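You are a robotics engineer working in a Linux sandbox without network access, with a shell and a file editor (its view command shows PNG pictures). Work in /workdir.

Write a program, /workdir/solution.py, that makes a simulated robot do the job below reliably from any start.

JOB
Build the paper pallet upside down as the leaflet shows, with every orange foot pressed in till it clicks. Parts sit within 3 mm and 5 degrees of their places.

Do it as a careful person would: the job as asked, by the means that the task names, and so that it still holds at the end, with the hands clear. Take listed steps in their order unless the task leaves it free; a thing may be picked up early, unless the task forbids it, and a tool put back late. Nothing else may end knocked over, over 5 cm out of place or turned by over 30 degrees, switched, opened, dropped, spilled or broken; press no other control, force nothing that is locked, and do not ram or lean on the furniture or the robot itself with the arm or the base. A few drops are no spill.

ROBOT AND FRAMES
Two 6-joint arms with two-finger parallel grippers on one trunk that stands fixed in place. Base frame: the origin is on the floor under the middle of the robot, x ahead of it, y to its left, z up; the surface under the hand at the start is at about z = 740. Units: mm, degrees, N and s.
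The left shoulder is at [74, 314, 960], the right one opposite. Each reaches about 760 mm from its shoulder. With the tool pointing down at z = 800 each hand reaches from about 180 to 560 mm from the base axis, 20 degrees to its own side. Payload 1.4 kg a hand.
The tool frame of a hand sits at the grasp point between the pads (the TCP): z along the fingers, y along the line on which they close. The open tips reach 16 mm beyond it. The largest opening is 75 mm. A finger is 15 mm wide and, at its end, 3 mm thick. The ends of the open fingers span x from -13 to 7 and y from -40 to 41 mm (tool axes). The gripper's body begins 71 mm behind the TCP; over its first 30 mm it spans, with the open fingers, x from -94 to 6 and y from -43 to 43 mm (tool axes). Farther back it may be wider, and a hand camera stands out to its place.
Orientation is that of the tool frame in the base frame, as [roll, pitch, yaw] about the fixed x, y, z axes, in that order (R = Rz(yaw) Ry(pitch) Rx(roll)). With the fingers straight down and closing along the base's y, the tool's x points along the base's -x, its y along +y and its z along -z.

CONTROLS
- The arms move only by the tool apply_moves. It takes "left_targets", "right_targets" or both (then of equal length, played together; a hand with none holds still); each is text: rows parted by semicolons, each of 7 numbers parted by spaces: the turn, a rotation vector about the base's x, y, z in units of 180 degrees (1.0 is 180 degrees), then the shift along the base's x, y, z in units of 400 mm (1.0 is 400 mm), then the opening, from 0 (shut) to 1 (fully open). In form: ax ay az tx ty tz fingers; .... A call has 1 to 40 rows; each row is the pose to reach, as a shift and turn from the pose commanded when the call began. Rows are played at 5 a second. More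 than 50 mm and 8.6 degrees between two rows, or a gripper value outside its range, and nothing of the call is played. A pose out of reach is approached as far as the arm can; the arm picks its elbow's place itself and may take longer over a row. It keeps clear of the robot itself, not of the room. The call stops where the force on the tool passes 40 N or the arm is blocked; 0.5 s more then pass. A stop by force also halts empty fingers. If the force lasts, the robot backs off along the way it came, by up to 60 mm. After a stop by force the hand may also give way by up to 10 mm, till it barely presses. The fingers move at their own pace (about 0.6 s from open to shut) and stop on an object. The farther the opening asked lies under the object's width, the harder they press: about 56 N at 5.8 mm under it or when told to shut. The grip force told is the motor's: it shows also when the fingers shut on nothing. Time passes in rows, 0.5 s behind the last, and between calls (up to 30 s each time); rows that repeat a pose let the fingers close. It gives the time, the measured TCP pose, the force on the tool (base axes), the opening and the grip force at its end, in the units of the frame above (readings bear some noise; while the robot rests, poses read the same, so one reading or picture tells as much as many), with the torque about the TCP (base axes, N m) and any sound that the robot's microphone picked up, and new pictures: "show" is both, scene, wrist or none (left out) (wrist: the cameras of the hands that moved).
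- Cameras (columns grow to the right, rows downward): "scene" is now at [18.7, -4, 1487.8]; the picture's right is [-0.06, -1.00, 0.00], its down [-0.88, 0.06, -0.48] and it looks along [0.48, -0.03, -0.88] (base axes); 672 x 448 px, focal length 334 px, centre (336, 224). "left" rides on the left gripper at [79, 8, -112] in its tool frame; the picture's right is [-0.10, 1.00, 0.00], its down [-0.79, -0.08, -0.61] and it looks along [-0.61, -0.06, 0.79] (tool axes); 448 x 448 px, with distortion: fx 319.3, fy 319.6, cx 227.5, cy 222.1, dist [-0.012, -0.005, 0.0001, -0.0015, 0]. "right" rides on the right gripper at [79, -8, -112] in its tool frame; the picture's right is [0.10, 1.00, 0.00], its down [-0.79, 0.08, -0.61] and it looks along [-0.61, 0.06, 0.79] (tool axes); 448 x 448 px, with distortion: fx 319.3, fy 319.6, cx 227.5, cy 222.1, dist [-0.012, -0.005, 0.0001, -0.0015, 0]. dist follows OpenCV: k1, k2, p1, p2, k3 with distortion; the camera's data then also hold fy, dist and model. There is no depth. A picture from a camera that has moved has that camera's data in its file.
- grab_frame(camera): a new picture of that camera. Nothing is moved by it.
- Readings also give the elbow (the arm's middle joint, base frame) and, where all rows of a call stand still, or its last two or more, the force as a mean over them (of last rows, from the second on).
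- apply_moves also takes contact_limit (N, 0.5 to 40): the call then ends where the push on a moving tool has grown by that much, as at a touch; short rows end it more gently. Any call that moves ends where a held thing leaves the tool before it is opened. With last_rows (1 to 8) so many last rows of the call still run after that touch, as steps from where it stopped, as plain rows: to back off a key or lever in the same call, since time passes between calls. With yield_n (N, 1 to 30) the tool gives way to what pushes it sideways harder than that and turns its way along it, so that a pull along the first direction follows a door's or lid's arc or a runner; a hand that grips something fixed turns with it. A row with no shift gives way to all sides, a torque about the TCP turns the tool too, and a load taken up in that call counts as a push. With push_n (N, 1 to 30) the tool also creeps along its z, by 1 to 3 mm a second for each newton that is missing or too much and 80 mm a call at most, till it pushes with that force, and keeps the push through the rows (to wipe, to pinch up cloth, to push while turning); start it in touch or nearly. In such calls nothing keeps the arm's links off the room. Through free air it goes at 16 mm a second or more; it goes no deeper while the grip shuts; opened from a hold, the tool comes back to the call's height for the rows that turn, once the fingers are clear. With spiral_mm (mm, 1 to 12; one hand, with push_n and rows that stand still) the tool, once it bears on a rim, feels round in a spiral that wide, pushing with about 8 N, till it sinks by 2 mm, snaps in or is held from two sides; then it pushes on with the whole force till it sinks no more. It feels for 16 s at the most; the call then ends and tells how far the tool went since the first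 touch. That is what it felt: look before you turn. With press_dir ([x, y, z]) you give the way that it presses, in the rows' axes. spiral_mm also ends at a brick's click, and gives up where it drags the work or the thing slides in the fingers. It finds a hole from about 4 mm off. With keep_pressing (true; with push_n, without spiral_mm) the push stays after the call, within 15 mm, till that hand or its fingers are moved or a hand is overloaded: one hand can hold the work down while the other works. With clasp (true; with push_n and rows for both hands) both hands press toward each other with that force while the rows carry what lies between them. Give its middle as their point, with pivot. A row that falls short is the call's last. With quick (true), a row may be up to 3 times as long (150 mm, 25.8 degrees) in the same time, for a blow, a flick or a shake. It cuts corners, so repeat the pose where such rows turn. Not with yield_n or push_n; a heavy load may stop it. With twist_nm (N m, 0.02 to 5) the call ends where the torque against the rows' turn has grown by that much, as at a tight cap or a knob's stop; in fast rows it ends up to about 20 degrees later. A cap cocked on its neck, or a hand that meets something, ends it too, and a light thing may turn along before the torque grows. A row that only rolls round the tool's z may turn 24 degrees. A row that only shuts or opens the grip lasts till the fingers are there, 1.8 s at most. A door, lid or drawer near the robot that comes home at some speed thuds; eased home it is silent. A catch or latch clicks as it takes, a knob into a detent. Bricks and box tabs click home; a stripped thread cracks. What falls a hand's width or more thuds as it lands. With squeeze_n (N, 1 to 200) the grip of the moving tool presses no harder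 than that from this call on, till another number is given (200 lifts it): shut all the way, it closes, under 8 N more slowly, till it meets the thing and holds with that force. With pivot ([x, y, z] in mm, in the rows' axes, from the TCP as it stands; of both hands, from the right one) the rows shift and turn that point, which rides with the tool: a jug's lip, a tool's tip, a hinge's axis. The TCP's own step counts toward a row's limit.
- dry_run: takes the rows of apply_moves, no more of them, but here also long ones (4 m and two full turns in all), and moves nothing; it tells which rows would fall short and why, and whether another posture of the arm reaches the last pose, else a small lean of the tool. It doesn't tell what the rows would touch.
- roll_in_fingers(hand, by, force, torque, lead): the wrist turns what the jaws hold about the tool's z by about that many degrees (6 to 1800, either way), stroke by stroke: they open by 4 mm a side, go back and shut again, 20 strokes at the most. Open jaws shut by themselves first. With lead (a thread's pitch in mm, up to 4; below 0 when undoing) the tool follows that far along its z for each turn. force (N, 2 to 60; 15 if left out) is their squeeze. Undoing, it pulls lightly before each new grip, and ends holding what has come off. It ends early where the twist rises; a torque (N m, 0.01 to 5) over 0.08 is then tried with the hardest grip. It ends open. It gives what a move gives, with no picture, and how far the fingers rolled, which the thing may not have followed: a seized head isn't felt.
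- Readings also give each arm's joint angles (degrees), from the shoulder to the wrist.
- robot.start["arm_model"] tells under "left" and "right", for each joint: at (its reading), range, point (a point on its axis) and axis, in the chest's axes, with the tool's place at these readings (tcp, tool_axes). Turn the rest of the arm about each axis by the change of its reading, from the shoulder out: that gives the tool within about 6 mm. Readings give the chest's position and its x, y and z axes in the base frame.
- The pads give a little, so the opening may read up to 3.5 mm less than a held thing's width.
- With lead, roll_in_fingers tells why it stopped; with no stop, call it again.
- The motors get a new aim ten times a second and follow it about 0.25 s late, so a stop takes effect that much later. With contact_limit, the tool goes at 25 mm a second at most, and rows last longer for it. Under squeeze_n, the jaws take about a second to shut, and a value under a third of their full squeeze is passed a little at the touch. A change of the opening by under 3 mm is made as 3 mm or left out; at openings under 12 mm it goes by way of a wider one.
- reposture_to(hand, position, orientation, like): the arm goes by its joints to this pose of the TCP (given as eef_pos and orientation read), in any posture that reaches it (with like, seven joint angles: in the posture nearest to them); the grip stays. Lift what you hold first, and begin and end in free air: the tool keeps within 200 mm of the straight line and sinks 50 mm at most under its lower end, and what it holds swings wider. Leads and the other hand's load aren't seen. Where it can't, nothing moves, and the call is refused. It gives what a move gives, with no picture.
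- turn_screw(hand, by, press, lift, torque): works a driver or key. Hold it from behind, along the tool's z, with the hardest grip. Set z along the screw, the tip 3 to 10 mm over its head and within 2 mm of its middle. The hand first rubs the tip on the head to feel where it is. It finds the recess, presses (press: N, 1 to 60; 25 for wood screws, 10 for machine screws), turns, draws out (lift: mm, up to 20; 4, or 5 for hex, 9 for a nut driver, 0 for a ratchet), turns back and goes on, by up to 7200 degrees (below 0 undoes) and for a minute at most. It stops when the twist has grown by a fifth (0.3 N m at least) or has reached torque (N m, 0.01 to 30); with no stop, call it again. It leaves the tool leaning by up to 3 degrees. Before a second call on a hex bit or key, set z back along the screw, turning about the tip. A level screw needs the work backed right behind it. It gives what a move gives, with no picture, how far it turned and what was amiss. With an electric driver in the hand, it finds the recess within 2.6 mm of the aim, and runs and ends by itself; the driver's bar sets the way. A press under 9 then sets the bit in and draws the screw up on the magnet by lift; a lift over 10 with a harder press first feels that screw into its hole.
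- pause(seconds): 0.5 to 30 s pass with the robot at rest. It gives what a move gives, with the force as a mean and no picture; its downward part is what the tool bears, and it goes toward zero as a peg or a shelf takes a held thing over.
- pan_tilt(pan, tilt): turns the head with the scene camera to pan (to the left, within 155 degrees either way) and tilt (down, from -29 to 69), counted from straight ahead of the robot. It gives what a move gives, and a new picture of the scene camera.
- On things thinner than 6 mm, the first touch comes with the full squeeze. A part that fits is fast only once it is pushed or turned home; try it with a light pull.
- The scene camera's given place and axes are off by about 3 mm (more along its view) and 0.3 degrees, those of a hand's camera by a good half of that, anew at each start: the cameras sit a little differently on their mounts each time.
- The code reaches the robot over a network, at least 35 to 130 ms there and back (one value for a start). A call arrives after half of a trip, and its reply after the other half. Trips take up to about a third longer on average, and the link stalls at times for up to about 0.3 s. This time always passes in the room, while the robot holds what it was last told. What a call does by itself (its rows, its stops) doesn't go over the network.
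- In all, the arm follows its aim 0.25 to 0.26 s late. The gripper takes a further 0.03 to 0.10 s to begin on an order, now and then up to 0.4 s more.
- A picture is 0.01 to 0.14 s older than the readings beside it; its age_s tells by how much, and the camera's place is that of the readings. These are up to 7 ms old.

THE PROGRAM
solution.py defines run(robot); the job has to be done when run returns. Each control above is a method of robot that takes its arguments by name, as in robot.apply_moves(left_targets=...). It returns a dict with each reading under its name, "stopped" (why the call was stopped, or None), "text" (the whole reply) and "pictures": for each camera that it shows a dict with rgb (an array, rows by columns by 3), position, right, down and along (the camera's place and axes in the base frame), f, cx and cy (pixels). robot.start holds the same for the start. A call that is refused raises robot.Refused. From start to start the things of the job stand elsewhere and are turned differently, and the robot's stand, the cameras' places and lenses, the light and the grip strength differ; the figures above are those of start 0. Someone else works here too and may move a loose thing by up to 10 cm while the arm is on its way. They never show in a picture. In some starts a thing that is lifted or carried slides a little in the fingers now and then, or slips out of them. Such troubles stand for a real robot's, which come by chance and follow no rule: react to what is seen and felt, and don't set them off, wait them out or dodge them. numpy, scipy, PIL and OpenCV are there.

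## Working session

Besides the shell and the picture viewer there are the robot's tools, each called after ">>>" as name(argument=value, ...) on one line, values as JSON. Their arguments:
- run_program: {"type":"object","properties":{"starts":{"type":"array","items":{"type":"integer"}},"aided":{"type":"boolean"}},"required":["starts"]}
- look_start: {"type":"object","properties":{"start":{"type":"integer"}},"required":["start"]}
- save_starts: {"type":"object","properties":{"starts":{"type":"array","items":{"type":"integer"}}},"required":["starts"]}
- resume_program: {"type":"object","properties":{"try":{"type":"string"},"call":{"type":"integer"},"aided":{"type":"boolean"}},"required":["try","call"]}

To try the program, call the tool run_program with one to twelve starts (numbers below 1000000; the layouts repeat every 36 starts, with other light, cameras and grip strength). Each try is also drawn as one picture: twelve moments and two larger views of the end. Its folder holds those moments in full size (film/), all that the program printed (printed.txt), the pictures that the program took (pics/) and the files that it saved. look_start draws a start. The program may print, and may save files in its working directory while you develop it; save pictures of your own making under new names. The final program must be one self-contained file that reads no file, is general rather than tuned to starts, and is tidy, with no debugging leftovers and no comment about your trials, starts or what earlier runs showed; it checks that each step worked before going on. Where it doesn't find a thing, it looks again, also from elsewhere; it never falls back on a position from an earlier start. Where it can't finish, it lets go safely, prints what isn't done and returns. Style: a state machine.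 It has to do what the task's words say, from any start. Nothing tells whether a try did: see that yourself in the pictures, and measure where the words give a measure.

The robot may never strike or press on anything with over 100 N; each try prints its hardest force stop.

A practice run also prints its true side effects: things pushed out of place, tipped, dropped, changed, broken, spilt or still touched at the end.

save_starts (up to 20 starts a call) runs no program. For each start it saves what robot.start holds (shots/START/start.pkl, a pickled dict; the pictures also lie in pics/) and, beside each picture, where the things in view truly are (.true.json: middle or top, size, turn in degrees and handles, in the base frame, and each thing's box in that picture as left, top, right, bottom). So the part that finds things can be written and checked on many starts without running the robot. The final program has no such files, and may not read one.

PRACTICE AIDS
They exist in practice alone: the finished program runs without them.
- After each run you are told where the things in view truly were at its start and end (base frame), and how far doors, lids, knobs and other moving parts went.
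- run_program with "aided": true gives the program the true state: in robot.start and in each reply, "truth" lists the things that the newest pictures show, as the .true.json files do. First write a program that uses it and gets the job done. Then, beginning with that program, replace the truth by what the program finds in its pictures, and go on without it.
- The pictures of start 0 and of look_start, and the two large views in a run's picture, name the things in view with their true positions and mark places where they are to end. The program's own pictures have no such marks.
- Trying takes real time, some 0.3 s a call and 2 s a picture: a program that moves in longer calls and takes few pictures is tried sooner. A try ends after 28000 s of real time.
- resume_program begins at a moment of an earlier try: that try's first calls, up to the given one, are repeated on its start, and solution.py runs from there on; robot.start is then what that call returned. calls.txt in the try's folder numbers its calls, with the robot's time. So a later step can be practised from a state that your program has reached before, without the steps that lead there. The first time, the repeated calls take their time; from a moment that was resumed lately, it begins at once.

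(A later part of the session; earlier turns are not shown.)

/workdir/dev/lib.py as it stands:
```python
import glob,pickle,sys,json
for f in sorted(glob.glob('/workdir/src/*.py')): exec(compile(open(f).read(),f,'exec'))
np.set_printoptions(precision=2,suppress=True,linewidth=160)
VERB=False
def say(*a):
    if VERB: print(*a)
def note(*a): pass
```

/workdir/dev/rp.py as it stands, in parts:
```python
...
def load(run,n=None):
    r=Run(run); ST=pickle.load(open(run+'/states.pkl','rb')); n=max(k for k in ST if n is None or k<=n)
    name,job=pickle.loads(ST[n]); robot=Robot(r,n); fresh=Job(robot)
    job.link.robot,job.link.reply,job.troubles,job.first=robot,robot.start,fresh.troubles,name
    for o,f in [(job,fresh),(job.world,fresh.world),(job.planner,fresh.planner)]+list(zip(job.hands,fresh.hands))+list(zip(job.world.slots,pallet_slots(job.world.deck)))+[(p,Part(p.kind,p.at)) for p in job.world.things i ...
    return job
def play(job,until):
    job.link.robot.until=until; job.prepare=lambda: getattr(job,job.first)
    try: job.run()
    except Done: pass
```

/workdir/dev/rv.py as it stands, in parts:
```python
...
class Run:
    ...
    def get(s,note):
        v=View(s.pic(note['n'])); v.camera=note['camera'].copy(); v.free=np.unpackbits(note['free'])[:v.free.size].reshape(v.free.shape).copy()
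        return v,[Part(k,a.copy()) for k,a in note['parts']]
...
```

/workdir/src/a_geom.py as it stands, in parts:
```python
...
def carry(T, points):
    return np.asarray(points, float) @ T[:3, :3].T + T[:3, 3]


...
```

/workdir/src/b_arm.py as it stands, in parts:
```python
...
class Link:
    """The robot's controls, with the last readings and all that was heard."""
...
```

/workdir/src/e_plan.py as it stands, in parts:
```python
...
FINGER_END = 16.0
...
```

```bash
cd /workdir && ls runs/038_start152/pics | tail -80 | head -40 | tr '\n' ' '; sed -n 700,720p runs/038_start152/calls.txt | cut -c1-260; cat dev/ov.py | head -50; grep -n "def press" -A32 src/h_planner.py
```

```text
841_scene.json 841_scene.png 843_right.json 843_right.png 845_right.json 845_right.png 848_scene.json 848_scene.png 849_scene.json 849_scene.png 850_scene.json 850_scene.png 851_scene.json 851_scene.png 852_scene.json 852_scene.png 853_scene.json 853_scene.png 854_scene.json 854_scene.png 856_left.json 856_left.png 858_left.json 858_left.png 860_left.json 860_left.png 863_right.json 863_right.png 865_right.json 865_right.png 867_right.json 867_right.png 870_right.json 870_right.png 872_right.json 872_right.png 875_scene.json 875_scene.png 877_right.json 877_right.png 700 1367.2 s apply_moves
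701 1367.2 s grab_frame
702 1369.1 s apply_moves
703 1370.7 s apply_moves
704 1371.7 s apply_moves
705 1373.1 s apply_moves
706 1374.7 s apply_moves
707 1375.9 s apply_moves
708 1376.9 s apply_moves
709 1377.9 s apply_moves
710 1378.9 s apply_moves
711 1379.9 s apply_moves
712 1380.9 s apply_moves
713 1381.9 s apply_moves
714 1383.5 s apply_moves
715 1385.9 s apply_moves
716 1389.1 s apply_moves
717 1389.2 s grab_frame
718 1390.6 s pause
719 1390.7 s grab_frame
720 1392.5 s apply_moves
# usage: ov.py RUNDIR calls [scale] [raw]  -> dev/a.png with fitted edges
import sys,pickle,cv2,numpy as np,glob
d=sys.argv[1]; N,C=pickle.load(open(d+'/notes.pkl','rb')); sc=float(sys.argv[3]) if len(sys.argv)>3 else .66; raw='raw' in sys.argv
idx=[]
for t in sys.argv[2].split(','):
    a=t.split('-'); idx+=list(range(int(a[0]),int(a[-1])+1))
ims=[]
files=sorted([f for f in glob.glob(d+'/pics/*.png') if '/000_' not in f],key=lambda f:int(f.split('/')[-1].split('_')[0]))
FILES=dict(zip([k+1 for k,c in enumerate(C) if c[0] in('grab_frame','pan_tilt')],files))
for i in idx:
    for f in [FILES[i]] if i in FILES else []:
        im=cv2.imread(f)
        if 'scene' in f: im=cv2.resize(im[20:330,110:560],(448,448),interpolation=cv2.INTER_CUBIC)
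        im=(255*(im/255)**.75).astype(np.uint8); im=cv2.resize(im,None,fx=sc,fy=sc,interpolation=cv2.INTER_AREA if sc<1 else cv2.INTER_CUBIC).copy()
        last={n['tag']:n for n in N if n['n']==i}
        for n in last.values():
            if n['px'] is None or raw or 'scene' in f: continue
            for p,fo,o in zip(n['px'],n['found'],n['off']):
                c=(0,0,255) if not fo else (0,255,255) if abs(o)>1 else (255,255,0) if n['tag']!='look' else (0,255,0)
                cv2.circle(im,tuple(np.round(((p+.5)*sc-.5)*8).astype(int).tolist()),8,c,-1,cv2.LINE_AA,3)
        cv2.putText(im,str(i),(4,im.shape[0]-8),0,.55,(0,255,255),1); ims.append(im)
n=min(len(ims),int(1800/ims[0].shape[1]))
while len(ims)%n: ims.append(ims[0]*0)
cv2.imwrite('/workdir/dev/a.png',np.vstack([np.hstack(ims[i:i+n]) for i in range(0,len(ims),n)]))
284:    def press(self, slot):
285-        """The arm and the tool pose with which to press a foot, with the wrist as near above it as can be; or None."""
286-        stand = self.stand(slot.part, self.world.things, grasps=PRESSES)
287-        wrists = np.array([arm_chain(arm.side, arm.calibration.joints(tool))[1][2]
288-                           for (arm, _), tool in zip(stand.options, stand.tools)])
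289-        costs = stand.costs + ((wrists - slot.part.place)[:, :2] ** 2).sum(axis=1) / 55 ** 2
290-        option = costs.argmin()
291-        return (stand.options[option][0], stand.tools[option]) if np.isfinite(costs[option]) else None
```

```bash
cd /workdir && python dev/ov.py runs/038_start152 690,701,717,719,722 1.0 && grep -n "PRESSES" src/*.py && cat src/b_arm.py
```

```text
src/e_plan.py:98:PRESSES = [Grasp(FOOT_HALF, lean, 0) for lean in range(-60, 31, 3)]
src/h_planner.py:244:            hooks = [(arm, np.vstack([grasp.tools(hole, arm.side) for grasp in PRESSES if abs(grasp.lean) < 20]))
src/h_planner.py:286:        stand = self.stand(slot.part, self.world.things, grasps=PRESSES)
src/j_job.py:5:MOST_TRANSFERS, MOST_MISHAPS, MOST_SEARCHES, MOST_PULLS, MOST_PRESSES = 80, 30, 4, 4, 4
src/j_job.py:155:        most = MOST_PRESSES if self.link.clicks < len(feet) else 1


# --------------------------------------------------------------------- arm

class Calibration:
    """Kalman filter on how the true tool pose differs from the one that is read.

    State: joint offsets (6), passing joint errors (6), base shift and tilt (6),
    tool shift and turn (6), sag of shoulder, elbow and wrist (3) and more or less backlash (6).
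    """

    PASSING = slice(6, 12)
    SPREAD = np.r_[1, 1.5, 2, 2, 2, 3, [0.18] * 6, 6, 6, 3, 0.3, 0.3, 0.01, 2, 2, 2, 0.3, 0.3, 0.01, 1, 1, 0.7,
                   [0.08] * 6]
    BACKLASH = np.array([0.17, 0.07, 0.07, 0.09, 0.09, 0.09])

    def __init__(self, side):
        self.side = side
        self.x = np.zeros(len(self.SPREAD))
        self.P = np.diag(self.SPREAD ** 2)

    @property
    def backlash(self):
        return np.maximum(self.BACKLASH + self.x[27:], 0)

    def _joint_errors(self, q, way, x):
        sag = np.sin(np.radians(np.cumsum(q[1:4]) - [0, FOREARM_BEND, 0]))
        return x[:6] + x[self.PASSING] - (self.BACKLASH + x[27:]) * way + np.r_[0, x[24:27] * sag, 0, 0]

    def _frames(self, x):
        base = pose(arm_base(self.side))
        return nudged(base, x[12:18]) @ inverse(base), nudged(np.eye(4), x[18:24])

    def tool(self, q, way=0, x=None):
        """True tool pose at the readings q, reached with the joints moving that way."""
        x = self.x if x is None else x
        base, tool = self._frames(x)
        return base @ forward(self.side, q + self._joint_errors(q, way, x)) @ tool

    def nominal(self, T):
        base, tool = self._frames(self.x)
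        return inverse(base) @ T @ inverse(tool)

    def slack(self, T):
        """How much farther the arm may stretch at true tool poses; it sways if it is read as far straighter than it is."""
        true, read = (np.hypot(*arm_plane(self.side, at)[2:]) for at in (T, self.nominal(T)))
        return LONGEST_REACH - np.maximum(true, read + np.maximum(np.maximum(read - true, 0) ** 2 / 34 - 1.8, 0))

    def overreach(self, T):
        """The shifts by which true tool poses lie beyond reach."""
        azimuth, _, out, up = arm_plane(self.side, T)
        way = unit(np.stack([out * np.cos(azimuth), out * np.sin(azimuth), up], axis=-1))
        return way * np.maximum(-self.slack(T), 0)[..., None]

    def joints(self, T):
        """The readings at which the tool truly has the pose T (or a stack of poses), or comes nearest to it."""
        true = backward(self.side, self.nominal(shifted(T, -self.overreach(T))))
        sag = np.sin(np.radians(np.cumsum(true[..., 1:4], axis=-1) - [0, FOREARM_BEND, 0]))
        q = true - self.x[:6] - self.x[self.PASSING]
        q[..., 1:4] -= self.x[24:27] * sag
        return q

    def travelled(self, by):
        keep = np.ones(len(self.x))
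        keep[self.PASSING] = np.exp(-np.abs(by).max() / 40 - np.minimum(np.abs(by), 1) * 0.1)
        self.x *= keep
        self.P = self.P * np.outer(keep, keep) + np.diag((1 - keep ** 2) * self.SPREAD ** 2)

    def distrust(self):
        """Allows for a larger error of the joints where the arm stands now."""
        self.P[self.PASSING, self.PASSING] += np.eye(6) * 0.6 ** 2

    def _slope(self, q, way):
        here = self.tool(q, way)
        steps = np.eye(len(self.x)) * 0.01
        return np.array([twist_between(here, self.tool(q, way, self.x + s)) for s in steps]).T / 0.01

    def doubt(self, q, way):
        slope = self._slope(q, way)
        return slope @ self.P @ slope.T

    def learn(self, q, way, seen, doubt_after):
        """Takes in a tool pose and its covariance that were fitted from the present doubt."""
        slope = self._slope(q, way)
        before = slope @ self.P @ slope.T
        gain = self.P @ slope.T @ np.linalg.inv(before)
        for _ in range(3):
            self.x = self.x + gain @ twist_between(self.tool(q, way), seen)
        self.P = self.P - gain @ (before - doubt_after) @ gain.T


class Mishap(Exception):
    """A step did not go as meant."""


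class Link:
    """The robot's controls, with the last readings and all that was heard."""

    def __init__(self, robot):
        self.robot, self.reply, self.sounds, self.arms = robot, robot.start, [], []

    def call(self, name, **arguments):
        reply = getattr(self.robot, name)(**arguments)
        logcall(name, arguments, reply)  #DEV
        if reply.get("heard"):
            self.sounds.append(str(reply["heard"]))
        if "left_eef_pos" in reply:
            self.reply = reply
            for arm in self.arms:
                arm.refresh()
        return reply

    @property
    def clicks(self):
        return sum(sound.count("snap") for sound in self.sounds)

    def view(self, camera):
        return View(self.call("grab_frame", camera=camera)["pictures"][camera])


class Arm:
    """Moves one arm by true tool poses, leading each joint by what its friction holds back."""

    STIFFNESS = np.array([80.0, 80, 80, 10, 10, 10])

    def __init__(self, link, side):
        self.link, self.side = link, side
        self.calibration = Calibration(side)
        self.q = self._read_joints()
        self.aim, self.aim_known = self.q.copy(), True
        self.way = np.zeros(6)
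        self.bias = np.array([0, -0.2, -0.1, -0.1, 0, 0])
        self.drag = np.array([0.45, 1.2, 0.8, 0.8, 0.65, 0.6])
        self.opening, self.failed_poses = 75.0, []
        link.arms.append(self)

    def _read_joints(self):
        return np.delete(np.array(self.link.reply[self.side + "_joint angles"], float), 2)

    def refresh(self):
        """Takes the joints from the pose reading, which is finer than the joint readings."""
        read = self._read_joints()
        fine = backward(self.side, self.read_pose())
        q = np.clip(fine, read - 0.06, read + 0.06) if np.all(np.abs(fine - read) < 1) else read
        self.calibration.travelled(np.where(np.abs(q - self.q) > 0.1, q - self.q, 0))
        self.way = np.clip(self.way + (q - self.q) / 0.2, -1, 1)
        self.q = q

    def read_pose(self):
        reply = self.link.reply
        turn = Rotation.from_euler("xyz", reply[self.side + "_orientation"], degrees=True)
        return pose(reply[self.side + "_eef_pos"], turn.as_matrix())

    @property
    def tool(self):
        return self.calibration.tool(self.q, self.way)

    @property
    def width(self):
        return self.link.reply[self.side + "_width"]

    @property
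    def force(self):
        return np.array(self.link.reply[self.side + "_force"])

    def _rows_between(self, last, aim):
        count = 1
        while True:
            rows = [last + (aim - last) * k / count for k in range(count + 1)]
            poses = [forward(self.side, row) for row in rows]
            steps = np.array([twist_between(a, b) for a, b in zip(poses, poses[1:])])
            excess = max(np.linalg.norm(steps[:, :3], axis=1).max() / 48, np.linalg.norm(steps[:, 3:], axis=1).max() / 8.4,
                         np.abs(aim - last).max() / count / 10)
            if excess <= 1:
                return rows[1:]
            count = max(count + 1, int(count * excess))

    def play(self, aims, **options):
        """Plays joint aims as rows."""
        rows = [row for last, aim in zip([self.aim] + list(aims), aims) for row in self._rows_between(last, aim)]
        for first in range(0, len(rows), 40):
            batch, origin = rows[first:first + 40], forward(self.side, self.aim)
            steps = [twist_between(origin, forward(self.side, aim)) for aim in batch]
            text = "; ".join(" ".join("%.5f" % v for v in (*s[3:] / 180, *s[:3] / 400, self.opening / 75)) for s in steps)
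            reply = self.link.call("apply_moves", **{self.side + "_targets": text}, **options)
            self.aim = batch[-1]
            short = any("out of reach" in key for key in reply)
            if reply["stopped"] or short:
                self.aim, self.aim_known = self.q + self.bias, False
            if reply["stopped"] or short and np.abs(steps).max() > 0.01:
                raise Mishap("the %s arm stopped: %s" % (self.side, reply["stopped"] or "out of reach"))

    def lead(self, q):
        """How far each joint's aim has to run ahead of it; the shoulder rubs harder the more it bears."""
        out = np.linalg.norm(arm_chain(self.side, q)[1][3, :2] - arm_base(self.side)[:2])
        return self.drag * [1, max(out, 230) / 340, 1, 1, 1, 1]

    def follow(self, path, rest=1, free=True):
        """Leads the joints through these angles; in free air it learns from where they come to rest."""
        play = self.calibration.backlash
        aims, last, way, run = [], self.q - play * self.way, self.way * 0.6, np.zeros(6)
        for q in path:
            moving = np.abs(q - last) > 0.08
            run = np.where(moving, np.where(run * (q - last) > 0, run, 0) + q - last, run)
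            way, last = np.where(moving, np.sign(q - last), way), np.where(moving, q, last)
            aims.append(np.clip(last + self.bias + way * (self.lead(q) + play), JOINT_LOW + 0.3, JOINT_HIGH - 0.3))
        self.play(aims + aims[-1:] * rest)
        self.way = np.where(np.abs(run) > 0.35, np.sign(run), self.way)
        if free and self.aim_known:
            miss = np.where(np.abs(way) == 1, np.clip(last + way * play - self.q, -1, 1), 0)
            self.bias += 0.3 * miss
            self.drag = np.clip(self.drag + 0.08 * way * miss, 0.2, 1.8)
        elif free:
            self.aim, self.aim_known = self.q + self.bias + way * self.lead(self.q), True

    def line(self, start, goal, step):
        """Joint angles along the straight way between two tool poses."""
        twist = twist_between(start, goal)
        count = int(max(np.linalg.norm(twist[:3]), 4 * np.linalg.norm(twist[3:])) / step) + 1
        return list(self.calibration.joints(np.array([nudged(start, twist * k / count) for k in range(1, count + 1)])))

    def glide(self, goal, step=12.0, free=True):
        self.follow(self.line(self.tool, goal, step), free=free)

    def descend(self, goal, height):
        """Comes down to a pose from this height, each time in the same way, so that its miss repeats."""
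        top = raised(goal, height)
        rise = self.line(self.tool, raised(self.tool, max(0.0, top[2, 3] - self.tool[2, 3])), 12)
        way_down = self.line(top, goal, 3.5)
        start = self.calibration.joints(top)
        still = np.abs(way_down[-1] - start) < 0.4
        aside = start - 0.8 * still * np.where(way_down[-1] - start < -0.05, -1, 1)
        self.follow(rise + [aside, aside, start] + way_down, free=False)

    def bearing(self, force):
        """The change of the joints' aims that makes the tool bear down, slantwise where that spares the weak wrist."""
        here = forward(self.side, self.q)[:3, 3]
        levers = np.array([forward(self.side, self.q + step)[:3, 3] - here for step in np.eye(6) * 0.01]) / math.radians(0.01)
        down, out = (np.degrees(force * levers @ way / 1000 / self.STIFFNESS)
                     for way in (-UP, unit((here - arm_base(self.side)) * [1, 1, 0])))
        change = down + out * np.clip((np.clip(down[3], -5, 5) - down[3]) / out[3], -0.3, 0.3)
        return np.r_[change[:3], np.clip(change[3:], -6, 6)]

    def grip(self, opening, rows=4, **options):
        self.opening = opening
        self.play([self.aim] * rows, **options)
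```

View /workdir/dev/a.png

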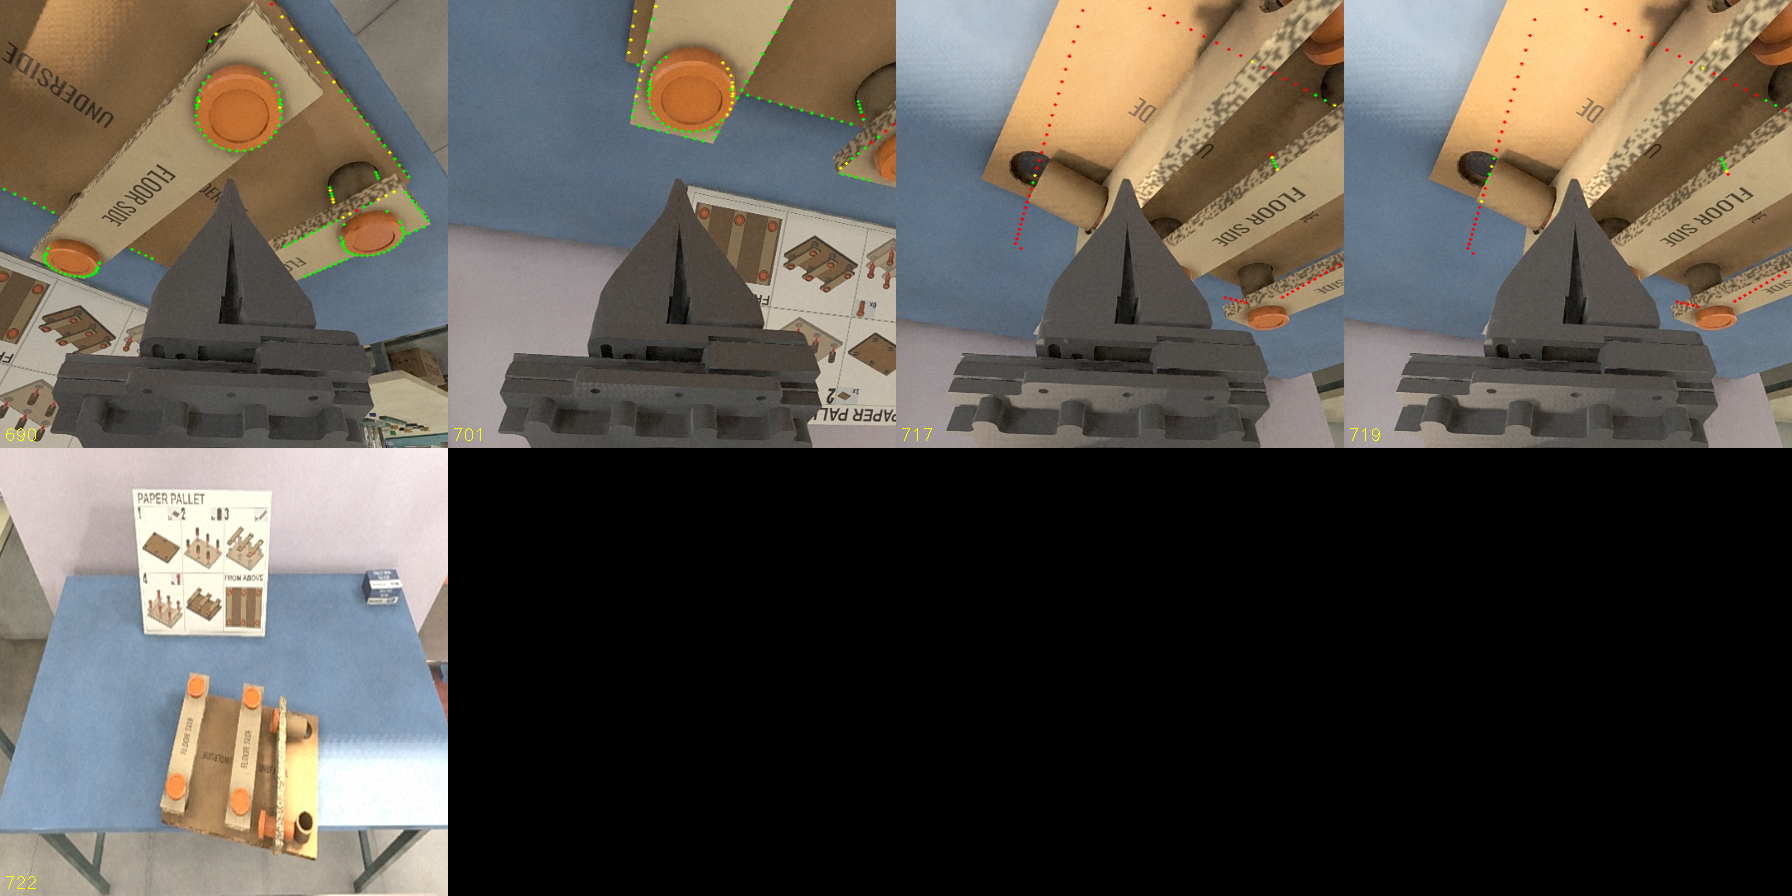

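```bash
cd /workdir && cat dev/rp.py && cat dev/rv.py | head -60 && sed -n 967,1004p runs/038_start152/log.txt | cut -c1-200 | grep -v " fit "
```

```text
# replay from a checkpoint with recorded replies:  job=load(run,n); play(job,until)
exec(open('/workdir/dev/rv.py').read())
import types; _m=sys.modules['sol']=types.ModuleType('sol'); vars(_m).update({k:v for k,v in globals().items() if isinstance(v,type)})
def logcall(*a): pass
def checkpoint(*a): pass
def compare(*a): pass
def compare_world(*a): pass
class Done(BaseException): pass
class Robot:
    class Refused(Exception): pass
    def __init__(s,r,n):
        s.r,s.n,s.until=r,n,n
        s.start=[c[2] for c in r.C[:n] if 'left_eef_pos' in c[2]][-1]
    def __getattr__(s,name):
        def call(**a):
            if s.n>=s.until: s.asked=(name,a); raise Done()
            c=s.r.C[s.n]; s.n+=1
            assert c[0]==name,(s.n,c[0],name)
            x=dict(c[2]); x.setdefault('stopped',None)
            if name=='grab_frame': x['pictures']={a['camera']:s.r.pic(s.n)}
            return x
        return call
def _patch(old,new):
    for k,v in vars(new).items(): vars(old).setdefault(k,v)
def load(run,n=None):
    r=Run(run); ST=pickle.load(open(run+'/states.pkl','rb')); n=max(k for k in ST if n is None or k<=n)
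    name,job=pickle.loads(ST[n]); robot=Robot(r,n); fresh=Job(robot)
    job.link.robot,job.link.reply,job.troubles,job.first=robot,robot.start,fresh.troubles,name
    for o,f in [(job,fresh),(job.world,fresh.world),(job.planner,fresh.planner)]+list(zip(job.hands,fresh.hands))+list(zip(job.world.slots,pallet_slots(job.world.deck)))+[(p,Part(p.kind,p.at)) for p in job.world.things if p.kind in SOLIDS]: _patch(o,f)
    return job
def play(job,until):
    job.link.robot.until=until; job.prepare=lambda: getattr(job,job.first)
    try: job.run()
    except Done: pass
exec(open('/workdir/dev/lib.py').read())
def note(*a): pass
class Run:
    def __init__(s,d):
        s.d=d; s.N,s.C=pickle.load(open(d+'/notes.pkl','rb'))
        files=sorted([f for f in glob.glob(d+'/pics/*.png') if '/000_' not in f],key=lambda f:int(f.split('/')[-1].split('_')[0]))
        s.F=dict(zip([k+1 for k,c in enumerate(s.C) if c[0] in('grab_frame','pan_tilt')],files))
    def pic(s,n):
        p=json.load(open(s.F[n][:-3]+'json')); p['rgb']=cv2.imread(s.F[n])[:,:,::-1]; return p
    def get(s,note):
        v=View(s.pic(note['n'])); v.camera=note['camera'].copy(); v.free=np.unpackbits(note['free'])[:v.free.size].reshape(v.free.shape).copy()
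        return v,[Part(k,a.copy()) for k,a in note['parts']]
    def note(s,n,tag): return [x for x in s.N if x['n']==n and x['tag']==tag][-1]
def draw(v,fit,sc=2.0):
    im=np.clip(255*(v.rgb[:,:,::-1]/255)**.75,0,255).astype(np.uint8); im=cv2.resize(im,None,fx=sc,fy=sc,interpolation=cv2.INTER_CUBIC).copy()
    if hasattr(fit,'debug'):
        for p,fo,o in zip(v.pixels(fit.debug[0]),fit.debug[4],fit.debug[5]):
            cv2.circle(im,tuple(np.round(((p+.5)*sc-.5)*8).astype(int).tolist()),8,(0,0,255) if not fo else (0,255,255) if abs(o)>1 else (0,255,0),-1,cv2.LINE_AA,3)
    return im
def sheet(ims,n=None):
    n=n or min(len(ims),int(1800/ims[0].shape[1])); ims=list(ims)
    while len(ims)%n: ims.append(ims[0]*0)
    cv2.imwrite('/workdir/dev/a.png',np.vstack([np.hstack(ims[i:i+n]) for i in range(0,len(ims),n)]))
583 PLAN foot right [486.8  53.4 801. ] -> [ 604.6 -190.2  829. ] slot a35 l-30 s0 k0 0.7
583 == sight
585    look d11/11 f30/30 f58/61 r65/77 r26/26 c1/2 c2/3 f15/15 [-1.1  1.2 -0.7 -0.   0.   0.3]
585 == take
585    found [-2.2 -0.   0.   0.   0.   0. ] gap 8.1
587    look d9/9 f11/12 f57/63 r45/48 r27/27 c1/1 c4/5 f8/8 [ 2.  -1.7 -0.2 -0.  -0.1 -0.3]
588    approach [-1.5  2.5  0.8]
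590    again [0.6 1.7 0.4]
591    gripped 46.2
593    look d11/11 f17/17 r42/53 r11/11 c0/2 c2/2 f12/12 [ 0.6 -1.3 -0.8 -0.2  0.  -0.1]
593 == seat
595    look d12/12 r33/36 r25/25 c1/1 [-0.2 -1.6 -0.4 -0.   0.1 -0.2]
595    way [0. 0. 0.] [0. 0. 0.]
595    room 22.5 0.0
597    look d16/16 r36/37 r19/20 c2/2 [-0.1  1.3  0.   0.1 -0.   0.1]
597    hover 0 miss [ 0.7  1.4 -0.6  0.4  0.4  0. ] error [ 1.  -0.6 -1.   0.3  0.3  0. ] [7.5 0.8 0. ]
597       truth [606.0, -192.0, 863.0] tilt 1 mine-truth [0.3 1.1 1.4] my tilt 0.6 deck [493.0, -32.0] -90.0
597    room 22.4 0.0
599    look d16/16 r38/40 r18/18 c1/2 [ 0.4 -0.1  0.5  0.  -0.1 -0. ]
599    hover 1 miss [ 0.5 -0.3 -0.1  0.2  0.3 -0. ] error [ 1.4 -0.8 -1.4  0.2  0.3 -0.2] [8.  1.  0.3]
599       truth [605.0, -193.0, 864.0] tilt 1 mine-truth [0.9 0.6 0.9] my tilt 0.3 deck [493.0, -32.0] -90.0
601    look d15/15 r32/34 r12/12 c1/2 [-0.   0.  -0.   0.   0.1 -0. ]
601    peck 1 [ 1.7 -0.1 21.4  0.2  0.1 -0. ] [21.4] [7.5 0.5 1.6]
601       truth [606.0, -193.0, 849.0] tilt 1 mine-truth [0.6 1.  1.4] my tilt 0.3 deck [493.0, -32.0] -90.0
604 == check
605    look d14/14 f35/37 r29/29 r41/41 c1/1 [-0.1 -0.2 -0.8 -0.   0.1 -0. ]
605       truth [603.0, -192.0, 793.0] tilt 0 mine-truth [ 2.1  0.8 -1.9] my tilt 0.0 deck [493.0, -32.0] -90.0
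605 == survey
607 deck 0.6148996277164258 1.0
607    world [493.0, -32.0, 750.0] -90.0 [0.5 1.2] missing [0, 0, 0] bad [('core', [383.0, -32.0, 780.0], ([383.0, 128.0, 780.0], 0)), ('core', [385.0, -191.0, 780.0], ([603.0, -31.0, 780.0], 0)), ('c
607 == plan
607 PLAN foot left [513.9 508.7 761.1] -> [440. 450. 761.]  a35 l-108 s0 k0 1.3
```

```bash
cd /workdir && cat > dev/t1.py <<'E'
exec(open('/workdir/dev/rp.py').read())
np.set_printoptions(precision=1,suppress=True,linewidth=200)
run=sys.argv[1]; n0,n1=int(sys.argv[2]),int(sys.argv[3]); side=sys.argv[4]
job=load(run,n0)
h=[h for h in job.hands if h.side==side][0]
orig=Link.call
def call(self,name,**a):
    r=orig(self,name,**a); n=self.robot.n
    T=h.tool
    tr=[ (t['name'],np.round(t.get('middle',t.get('top')),0)) for t in r.get('truth',[]) if 'foot' in t['name']][:0]
    print(n,name[:6],'tip',carry(T,np.array([[0,0,FINGER_END]]))[0],'z',np.round(T[:3,2],2),'F',h.force,'q',h.q,'aim-q',h.aim-h.q)
    return r
Link.call=call
say=lambda *a: None
play(job,n1)
E
python dev/t1.py runs/038_start152 699 716 right; python dev/t1.py runs/038_start152 676 699 right; grep -n "FINGER_END\b" src/a_geom.py src/c_parts.py src/e_plan.py | head -3; sed -n 60,173p src/e_plan.py
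```

```text
src/e_plan.py:7:FINGER_END = 16.0
src/e_plan.py:69:        self.point = PAD + short * UP if width else np.array([-6 * np.sign(lean), 0, FINGER_END])
src/e_plan.py:75:            tip = FINGER_END * math.cos(math.radians(self.lean)) + 6 * abs(math.sin(math.radians(self.lean)))
    """A way to hold a part: how far along it, how the hand leans against it, and the width held.

    An awkward grasp may also stop short of the part's middle, or close askew to it.
    With no width, it is a touch with the tips of the shut fingers.
    """

    def __init__(self, along, lean, width, cost=0.0, short=0.0, skew=0.0):
        self.along, self.lean, self.width, self.cost, self.short, self.skew = along, lean, width, cost, short, skew
        self.opening = 72 if skew else min(width + 16, 72) if width else 0
        self.point = PAD + short * UP if width else np.array([-6 * np.sign(lean), 0, FINGER_END])

    def tools(self, part, side):
        """The tool poses that hold the part in this way."""
        turn = rot_y(self.lean) @ DOWN
        if part.kind == "runner":
            tip = FINGER_END * math.cos(math.radians(self.lean)) + 6 * abs(math.sin(math.radians(self.lean)))
            return part.at @ SPINS[[0, len(SPINS) // 2]] @ pose((self.along, 0, tip - 4.5), turn)
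        first = UP if abs(part.axis[2]) < 0.8 else part.place - arm_base(side)
        across = unit(np.cross(part.axis, first))
        frame = pose(part.place + part.axis * self.along, np.c_[np.cross(across, part.axis), across, part.axis])
        return frame @ SPINS @ pose(turn=rot_x(self.skew) @ turn) @ pose(-self.point)


def hole_slant(along, lean):
    """How slantwise the hand's camera sees the best hole of a runner that is held in this way; infinite if it sees none."""
    holes = (np.array([[-HOLE_OUT, 0, 0], [HOLE_OUT, 0, 0]]) - [along, 0, 0]) @ rot_y(lean) @ DOWN
    angles = np.degrees(np.arctan2(79 - holes[:, 0], 115 + holes[:, 2]))
    return np.where((angles > 9) & (angles < 51), np.abs(angles - lean), np.inf).min()


SPINS = np.array([pose(turn=rot_z(angle)) for angle in range(0, 360, 12)])
GRASPS = {
    "core": [Grasp(16, lean, 44, 0.004 * abs(lean)) for lean in range(-64, 65, 8)]
            + [Grasp(21, lean, 44, 0.5 + (short / 11) ** 2, short) for lean in (-56, -62, -66, -69) for short in (7, 13, 19)],
    "foot": [Grasp(35, lean, 48, 0.008 * abs(lean)) for lean in range(-84, 85, 6)],
    "runner": [Grasp(along, lean, 58, 0.01 * abs(along) + (hole_slant(along, lean) / 50) ** 2)
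               for along in range(-90, 91, 15) for lean in range(-45, 28, 9) if hole_slant(along, lean) < 90],
}
PRESSES = [Grasp(FOOT_HALF, lean, 0) for lean in range(-60, 31, 3)]
STROKE, HOOK = Grasp(0, 0, 0), Grasp(0, 0, 0)
AWKWARD_GRASPS = {
    "core": [Grasp(along, lean, 44, (short / 11) ** 2, short) for along in (-16, 0, 16, 23) for short in (0, 7, 13, 19)
             for lean in range(-132, 133, 6)],
    "foot": [Grasp(along, sense * lean, width, (short / 9) ** 2 + (skew / 22) ** 2, short, skew)
             for along, width in ((35, 48), (8, 34), (-14, 34), (-30, 34)) for short in (0, 6, 11) for skew in (0, -18, 18, -34, 34)
             for lean in range(24, 157, 12) for sense in (-1, 1) if short < 11 or width < 48]
            + [Grasp(-34, lean, 34, 2.4 + (skew / 22) ** 2, 14, skew) for lean in range(-153, -131, 3) for skew in range(-24, 25, 8)],
    "runner": [Grasp(along, lean, 58, 0.01 * abs(along)) for along in range(-125, 126, 25) for lean in range(-60, 61, 15)],
}


def backed_off(tools, share=1.0):
    """Where the hand waits and looks before it goes in to these poses."""
    return shifted(tools, share * (35 * UP - 55 * tools[..., :3, 2]))


def reach_costs(arm, tools, width, obstacles):
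    """How awkward it is to go to each pose, back off from it and lift from it; infinite if it can't be done."""
    ways = np.array([tools, backed_off(tools, 0.35), backed_off(tools), raised(tools, 70)])
    beyond = arm.calibration.overreach(ways)
    ways[..., :3, 3] -= beyond
    beyond = np.linalg.norm(beyond, axis=-1)
    joints = arm.calibration.joints(ways)
    room = np.minimum(joint_room(joints[0]), joint_room(joints[1:]).min(axis=0) + 2)
    costs = np.full(len(tools), np.inf)
    fit = np.flatnonzero((room > 3) & (beyond[0] == 0) & (beyond[1] < 4) & (tools[:, 2, 2] < 0.15))
    if len(fit):
        gap = clearance(ways[:3, fit].reshape(-1, 4, 4), hand_balls(arm.side, width), obstacles).reshape(3, -1).min(axis=0)
        lean = np.arccos(-tools[fit, 2, 2].clip(-1, 1))
        bend = np.degrees(np.sqrt((arm.calibration.slack(tools[fit]) + 1.8) / 64.5)) - 8
        costs[fit] = (np.where(gap > 0.5, 2.5 * np.exp(-gap.clip(0) / 4), np.inf) + 2 * np.exp(-room[fit] / 8)
                      + 2 * np.exp(-bend / 10) + 0.6 * lean ** 2 + 0.5 * np.abs(tools[fit, 2, 1]) + tools[fit, 2, 1] ** 2)
    for failed in arm.failed_poses:
        costs += np.exp(-(((tools - failed)[:, :3] / [0.4, 0.4, 0.4, 40]) ** 2).sum(axis=(1, 2)))
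    return costs


class Stand:
    """A pose in which a part rests, with the cost and the best tool pose for each arm and grasp there."""

    def __init__(self, part, arms, grasps, obstacles, cost=0.0):
        self.part, self.cost = part, cost
        self.options = [(arm, grasp) for arm in arms for grasp in grasps]
        tools = np.array([grasp.tools(part, arm.side) for arm, grasp in self.options])
        costs = np.empty(tools.shape[:2])
        for arm, opening in {(arm, grasp.opening) for arm, grasp in self.options}:
            these = [(a, grasp.opening) == (arm, opening) for a, grasp in self.options]
            costs[these] = reach_costs(arm, tools[these].reshape(-1, 4, 4), opening, obstacles).reshape(-1, tools.shape[1])
        self.costs = costs.min(axis=1) + [grasp.cost / 2 for _, grasp in self.options]
        self.tools = tools[np.arange(len(tools)), costs.argmin(axis=1)]


class Transfer:
    """One arm taking a part at one tool pose and putting it down at another."""

    def __init__(self, part, arm, grasp, take, put, cost, goal=None):
        self.part, self.arm, self.grasp, self.take, self.put = part, arm, grasp, take, put
        self.cost, self.origin, self.goal, self.slot = cost, part.at, goal, None

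    @classmethod
    def between(cls, source, target):
        costs = source.costs + target.costs + source.cost + target.cost
        best = int(costs.argmin())
        return cls(source.part, *source.options[best], source.tools[best], target.tools[best], costs[best], target.part.at)


def cheapest_route(sources, relays, targets):
    """The cheapest chain of up to three transfers from a source to a target: its cost and its first transfer."""
    onward = {target: 0.0 for target in targets}
    for _ in range(2):
        onward.update({relay: min(Transfer.between(relay, stand).cost + rest for stand, rest in onward.items())
                       for relay in relays})
    routes = [(Transfer.between(source, stand), rest) for source in sources for stand, rest in onward.items()]
    return min(((first.cost + rest, first) for first, rest in routes), key=lambda route: route[0], default=(np.inf, None))AttributeError: 'NoneType' object has no attribute 'rint'

The above exception was the direct cause of the following exception:

Traceback (most recent call last):
  File "/workdir/dev/t1.py", line 15, in <module>
    play(job,n1)
    ~~~~^^^^^^^^
  File "<string>", line 33, in play
  File "/workdir/src/j_job.py", line 27, in run
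    state = state()
  File "/workdir/src/j_job.py", line 167, in press
    slot.clicked = hand.press(slot, tool)
                   ~~~~~~~~~~^^^^^^^^^^^^
  File "/workdir/src/i_hand.py", line 339, in press
    self.travel(backed_off(tool, 0.6))
    ~~~~~~~~~~~^^^^^^^^^^^^^^^^^^^^^^^
  File "/workdir/src/i_hand.py", line 207, in travel
    self.follow(path, rest=2)
    ~~~~~~~~~~~^^^^^^^^^^^^^^
  File "/workdir/src/b_arm.py", line 207, in follow
    self.play(aims + aims[-1:] * rest)
    ~~~~~~~~~^^^^^^^^^^^^^^^^^^^^^^^^^
  File "/workdir/src/b_arm.py", line 185, in play
    reply = self.link.call("apply_moves", **{self.side + "_targets": text}, **options)
  File "/workdir/dev/t1.py", line 10, in call
    tr=[ (t['name'],np.round(t.get('middle',t.get('top')),0)) for t in r.get('truth',[]) if 'foot' in t['name']][:0]
                    ~~~~~~~~^^^^^^^^^^^^^^^^^^^^^^^^^^^^^^^^
TypeError: loop of ufunc does not support argument 0 of type NoneType which has no callable rint method
AttributeError: 'NoneType' object has no attribute 'rint'

The above exception was the direct cause of the following exception:

Traceback (most recent call last):
  File "/workdir/dev/t1.py", line 15, in <module>
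    play(job,n1)
    ~~~~^^^^^^^^
  File "<string>", line 33, in play
  File "/workdir/src/j_job.py", line 27, in run
    state = state()
  File "/workdir/src/j_job.py", line 166, in press
    other.park()
    ~~~~~~~~~~^^
  File "/workdir/src/i_hand.py", line 211, in park
    self.travel(self.calibration.tool(PARKED))
    ~~~~~~~~~~~^^^^^^^^^^^^^^^^^^^^^^^^^^^^^^^
  File "/workdir/src/i_hand.py", line 207, in travel
    self.follow(path, rest=2)
    ~~~~~~~~~~~^^^^^^^^^^^^^^
  File "/workdir/src/b_arm.py", line 207, in follow
    self.play(aims + aims[-1:] * rest)
    ~~~~~~~~~^^^^^^^^^^^^^^^^^^^^^^^^^
  File "/workdir/src/b_arm.py", line 185, in play
    reply = self.link.call("apply_moves", **{self.side + "_targets": text}, **options)
  File "/workdir/dev/t1.py", line 10, in call
    tr=[ (t['name'],np.round(t.get('middle',t.get('top')),0)) for t in r.get('truth',[]) if 'foot' in t['name']][:0]
                    ~~~~~~~~^^^^^^^^^^^^^^^^^^^^^^^^^^^^^^^^
TypeError: loop of ufunc does not support argument 0 of type NoneType which has no callable rint method
```

```bash
cd /workdir && sed -i '/^    tr=/d' dev/t1.py && python dev/t1.py runs/038_start152 699 716 right 2>&1 | tail -20; python dev/t1.py runs/038_start152 676 699 right 2>&1 | tail -24
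```

```text
700 apply_ tip [ 599.1 -197.9  890. ] z [ 0.4  0.1 -0.9] F [-2.1 -1.  -0.3] q [10.  54.  44.1 57.8 88.5 -0.3] aim-q [ 28.9 -25.1  36.9  -1.7  -0.9  -0.1]
701 grab_f tip [ 599.1 -197.9  890. ] z [ 0.4  0.1 -0.9] F [-2.1 -1.  -0.3] q [10.  54.  44.1 57.8 88.5 -0.3] aim-q [-0.1  0.1 -0.2  0.6  0.2 -0.8]
702 apply_ tip [ 612.7 -189.4  860.1] z [ 0.4  0.1 -0.9] F [-8.1 -2.3 -0.5] q [10.8 57.7 44.5 53.6 88.2  0.6] aim-q [-0.9 -3.6 -0.5  4.8  0.4 -1.7]
703 apply_ tip [ 612.6 -189.5  845.1] z [ 0.4  0.1 -0.9] F [-0.5  0.4  0.9] q [10.5 58.1 47.2 50.6 87.8  0.2] aim-q [ 0.4  0.2 -3.6  2.6 -0.4  0.5]
704 apply_ tip [ 612.  -189.2  853.5] z [ 0.4  0.1 -0.9] F [ 1.8  0.2 -1.7] q [10.7 57.8 45.5 52.5 88.2  0.6] aim-q [-0.6  0.8  3.  -2.5 -0.9 -1.3]
705 apply_ tip [ 612.3 -189.8  839.6] z [ 0.4  0.1 -0.9] F [8.1 1.4 2.2] q [10.5 57.8 48.7 48.9 88.   0.1] aim-q [-0.  -2.7 -3.7  4.8  0.7  0.6]
706 apply_ tip [ 614.5 -188.7  838.3] z [ 0.4  0.1 -0.9] F [0.8 0.1 6.4] q [10.7 57.8 49.  48.  87.9  0.1] aim-q [-0.5 -1.7  0.6  1.  -0.6 -0.9]
707 apply_ tip [ 614.3 -188.6  834.2] z [ 0.4  0.1 -0.9] F [-0.7  0.1 15.5] q [10.7 58.3 49.3 47.5 87.8  0.1] aim-q [-0.2  0.1  2.3 -1.5 -0.  -0.6]
708 apply_ tip [ 614.9 -188.6  833.1] z [ 0.4  0.1 -0.9] F [-2.4 -0.2 19.3] q [10.7 58.3 49.5 47.2 88.   0.1] aim-q [-0.2  4.7  4.8  3.1  0.3 -0.7]
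709 apply_ tip [ 615.1 -188.5  831.1] z [ 0.4  0.1 -0.9] F [-3.5 -0.1 22.7] q [10.7 58.5 49.7 46.9 87.9  0. ] aim-q [-0.2  6.   5.5  4.2  0.4 -0.7]
710 apply_ tip [ 624.1 -186.6  827.5] z [ 0.5  0.1 -0.9] F [-4.  -0.7 28.8] q [10.7 59.1 49.8 44.2 87.9  0. ] aim-q [-0.2  6.9  6.   6.8  0.5 -0.7]
711 apply_ tip [ 632.7 -184.7  791.1] z [ 0.5  0.1 -0.9] F [ 1.4  2.1 33.7] q [10.7 62.7 51.4 37.9 87.9  0.2] aim-q [-0.2  4.7  5.1 13.1  0.7 -0.9]
712 apply_ tip [ 576.3 -195.2  741.8] z [ 0.2  0.1 -1. ] F [-1.4  0.9 13.3] q [10.8 66.3 53.3 46.1 87.9  0.6] aim-q [-0.3  2.7  3.9  4.9  0.9 -1.4]
713 apply_ tip [ 576.3 -195.5  740.8] z [ 0.2  0.1 -1. ] F [-0.4  0.6 15.1] q [10.8 66.4 53.1 46.1 87.9  0.6] aim-q [-0.3  4.   4.6  4.9  1.  -1.4]
714 apply_ tip [ 601.  -189.7  799.3] z [ 0.4  0.1 -0.9] F [-0.6 -0.3 -0.9] q [10.8 60.3 52.1 45.9 87.6  0.5] aim-q [-0.3 10.9  6.2  3.6  1.5 -1.4]
715 apply_ tip [ 596.2 -191.6  884.7] z [ 0.4  0.1 -0.9] F [-1.5  0.3 -2. ] q [10.7 53.4 46.3 56.5 87.9  0. ] aim-q [ -0.2   5.    5.3 -10.5  -0.1  -0.6]
716 apply_ tip [ 387.2 -190.5  884.4] z [ 0.2  0.1 -1. ] F [5.8 1.  0. ] q [ 17.9  15.7 105.   46.8  87.6  -0.2] aim-q [ -7.7  34.9 -59.3  10.8   0.9  -0.7]
677 apply_ tip [  95.  -521.1 1003.3] z [-0.  0. -1.] F [ 0.2 -0.9  0.1] q [-74.8  -1.1  97.4  84.5  90.7 -29.9] aim-q [-0.3 -1.1 -0.9  1.2 -0.  -0.8]
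678 apply_ tip [594.2 -30.6 889.4] z [ 0.5  0.3 -0.8] F [-9.2 -3.5 -1.6] q [26.  57.2 41.5 47.1 87.1  0.1] aim-q [-101.1  -59.4   54.9   38.6    3.5  -30.9]
679 grab_f tip [594.2 -30.6 889.4] z [ 0.5  0.3 -0.8] F [-9.2 -3.5 -1.6] q [26.  57.2 41.5 47.1 87.1  0.1] aim-q [ 0.  -0.1  0.6 -1.8 -0.   0.4]
680 apply_ tip [610.4 -29.2 860.1] z [ 0.5  0.2 -0.8] F [-7.8 -2.4 -0.8] q [25.1 66.3 29.9 50.8 87.4 -0.6] aim-q [ 0.9 -9.3 12.3 -5.5 -0.4  1.1]
681 apply_ tip [611.7 -27.7 842.4] z [ 0.5  0.2 -0.8] F [9.4 4.4 0.5] q [25.4 66.2 34.2 46.4 87.7  0.1] aim-q [-0.4 -0.6 -2.4  3.5  0.8 -1.1]
682 apply_ tip [614.1 -27.5 840.9] z [ 0.5  0.2 -0.8] F [ 2.2  0.7 -0.7] q [25.2 66.  34.9 45.2 87.5  0.1] aim-q [ 0.7 -4.2  3.5 -2.1  1.1  0.6]
683 apply_ tip [613.1 -28.2 835.3] z [ 0.5  0.2 -0.8] F [0.6 0.2 9.3] q [25.3 66.5 35.4 44.8 87.7  0. ] aim-q [ 0.2 -3.3  2.9 -2.7  0.4  0.4]
684 apply_ tip [613.7 -28.2 834.2] z [ 0.5  0.2 -0.8] F [ 0.2  0.6 11.6] q [25.3 66.5 35.6 44.6 87.8  0.1] aim-q [0.2 1.6 5.6 2.6 0.7 0.3]
685 apply_ tip [615.1 -27.9 832.1] z [ 0.5  0.2 -0.8] F [-3.6 -1.2 15.2] q [25.3 66.8 35.5 44.  87.9  0.1] aim-q [0.1 2.8 6.3 3.1 0.7 0.3]
686 apply_ tip [619.  -26.1 830.6] z [ 0.5  0.2 -0.8] F [-4.5 -2.7 18.5] q [25.3 67.2 35.4 42.9 87.9  0.1] aim-q [0.2 4.  7.1 4.3 0.9 0.2]
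687 apply_ tip [637. -19. 824.] z [ 0.6  0.3 -0.8] F [-1.  -0.6  2.2] q [25.3 68.7 36.  36.7 88.5  0.1] aim-q [ 0.1  4.1  7.3 10.5  0.4  0.2]
688 apply_ tip [585.  -42.4 872.1] z [ 0.5  0.2 -0.9] F [ 1.5  0.5 -1.4] q [25.4 56.8 44.6 47.8 87.7 -0.6] aim-q [ -0.2  10.3  -7.9 -11.9   1.    0.6]
689 apply_ tip [384.3 -32.4 884.2] z [ 0.2  0.1 -1. ] F [4.3 3.1 0. ] q [39.  32.  81.2 54.1 87.5  0.5] aim-q [-13.3  21.9 -35.2  -5.9  -0.1  -1.7]
690 grab_f tip [384.3 -32.4 884.2] z [ 0.2  0.1 -1. ] F [4.3 3.1 0. ] q [39.  32.  81.2 54.1 87.5  0.5] aim-q [ 0.1 -2.8  1.2  1.2 -0.3  0.1]
691 apply_ tip [391.7 -25.6 858.6] z [ 0.2  0.1 -1. ] F [ 0.3 -0.5  1.5] q [39.4 34.  84.1 48.5 87.4  0.9] aim-q [-0.3 -4.7 -1.7  6.8 -0.2 -0.3]
692 apply_ tip [390.6 -25.4 842.9] z [ 0.2  0.1 -1. ] F [0.2 0.1 2.7] q [39.5 35.1 86.1 45.5 87.4  0.5] aim-q [ 0.2 -1.2 -0.8  2.7 -0.4  0.5]
693 apply_ tip [388.9 -27.9 848.4] z [ 0.2  0.1 -1. ] F [-0.6 -0.2 -2.4] q [39.2 34.5 85.4 47.2 87.5  0.5] aim-q [ 0.5  0.7  1.8 -1.7 -0.5 -0.9]
694 apply_ tip [388.1 -26.7 841.2] z [ 0.2  0.1 -1. ] F [0.5 0.2 1.5] q [39.5 34.8 87.  44.9 87.3  0.5] aim-q [-0.6 -2.9 -2.5  3.8  0.1 -0.5]
695 apply_ tip [393.6 -21.5 837.4] z [ 0.2  0.2 -1. ] F [-0.1 -1.2  3.6] q [39.6 35.  87.7 42.2 87.5  0.6] aim-q [ 0.2 -0.3  0.6  2.5 -0.4 -0.6]
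696 apply_ tip [393.7 -21.3 834.1] z [ 0.2  0.2 -1. ] F [-0.8 -0.9 14.3] q [39.6 35.4 87.9 41.6 87.5  0.5] aim-q [ 0.  -0.3  1.6  0.2 -0.3 -0.5]
697 apply_ tip [392.9 -21.8 832.7] z [ 0.2  0.2 -1. ] F [-1.1 -1.2 19.7] q [39.7 35.5 88.  41.7 87.5  0.5] aim-q [-0.   3.1  3.7  1.5  0.3 -0.6]
698 apply_ tip [393.3 -21.5 834.6] z [ 0.2  0.2 -1. ] F [-1.9 -1.3  8.2] q [39.6 35.2 87.8 41.9 87.5  0.6] aim-q [ 0.1  4.6  4.6  1.8  0.5 -0.7]
699 apply_ tip [379.7 -33.1 882.9] z [ 0.2  0.1 -1. ] F [ 0.5 -0.3 -2.3] q [39.3 31.5 82.1 54.3 87.6  0.4] aim-q [  0.3   3.6   7.3 -12.5  -0.3  -0.4]
```

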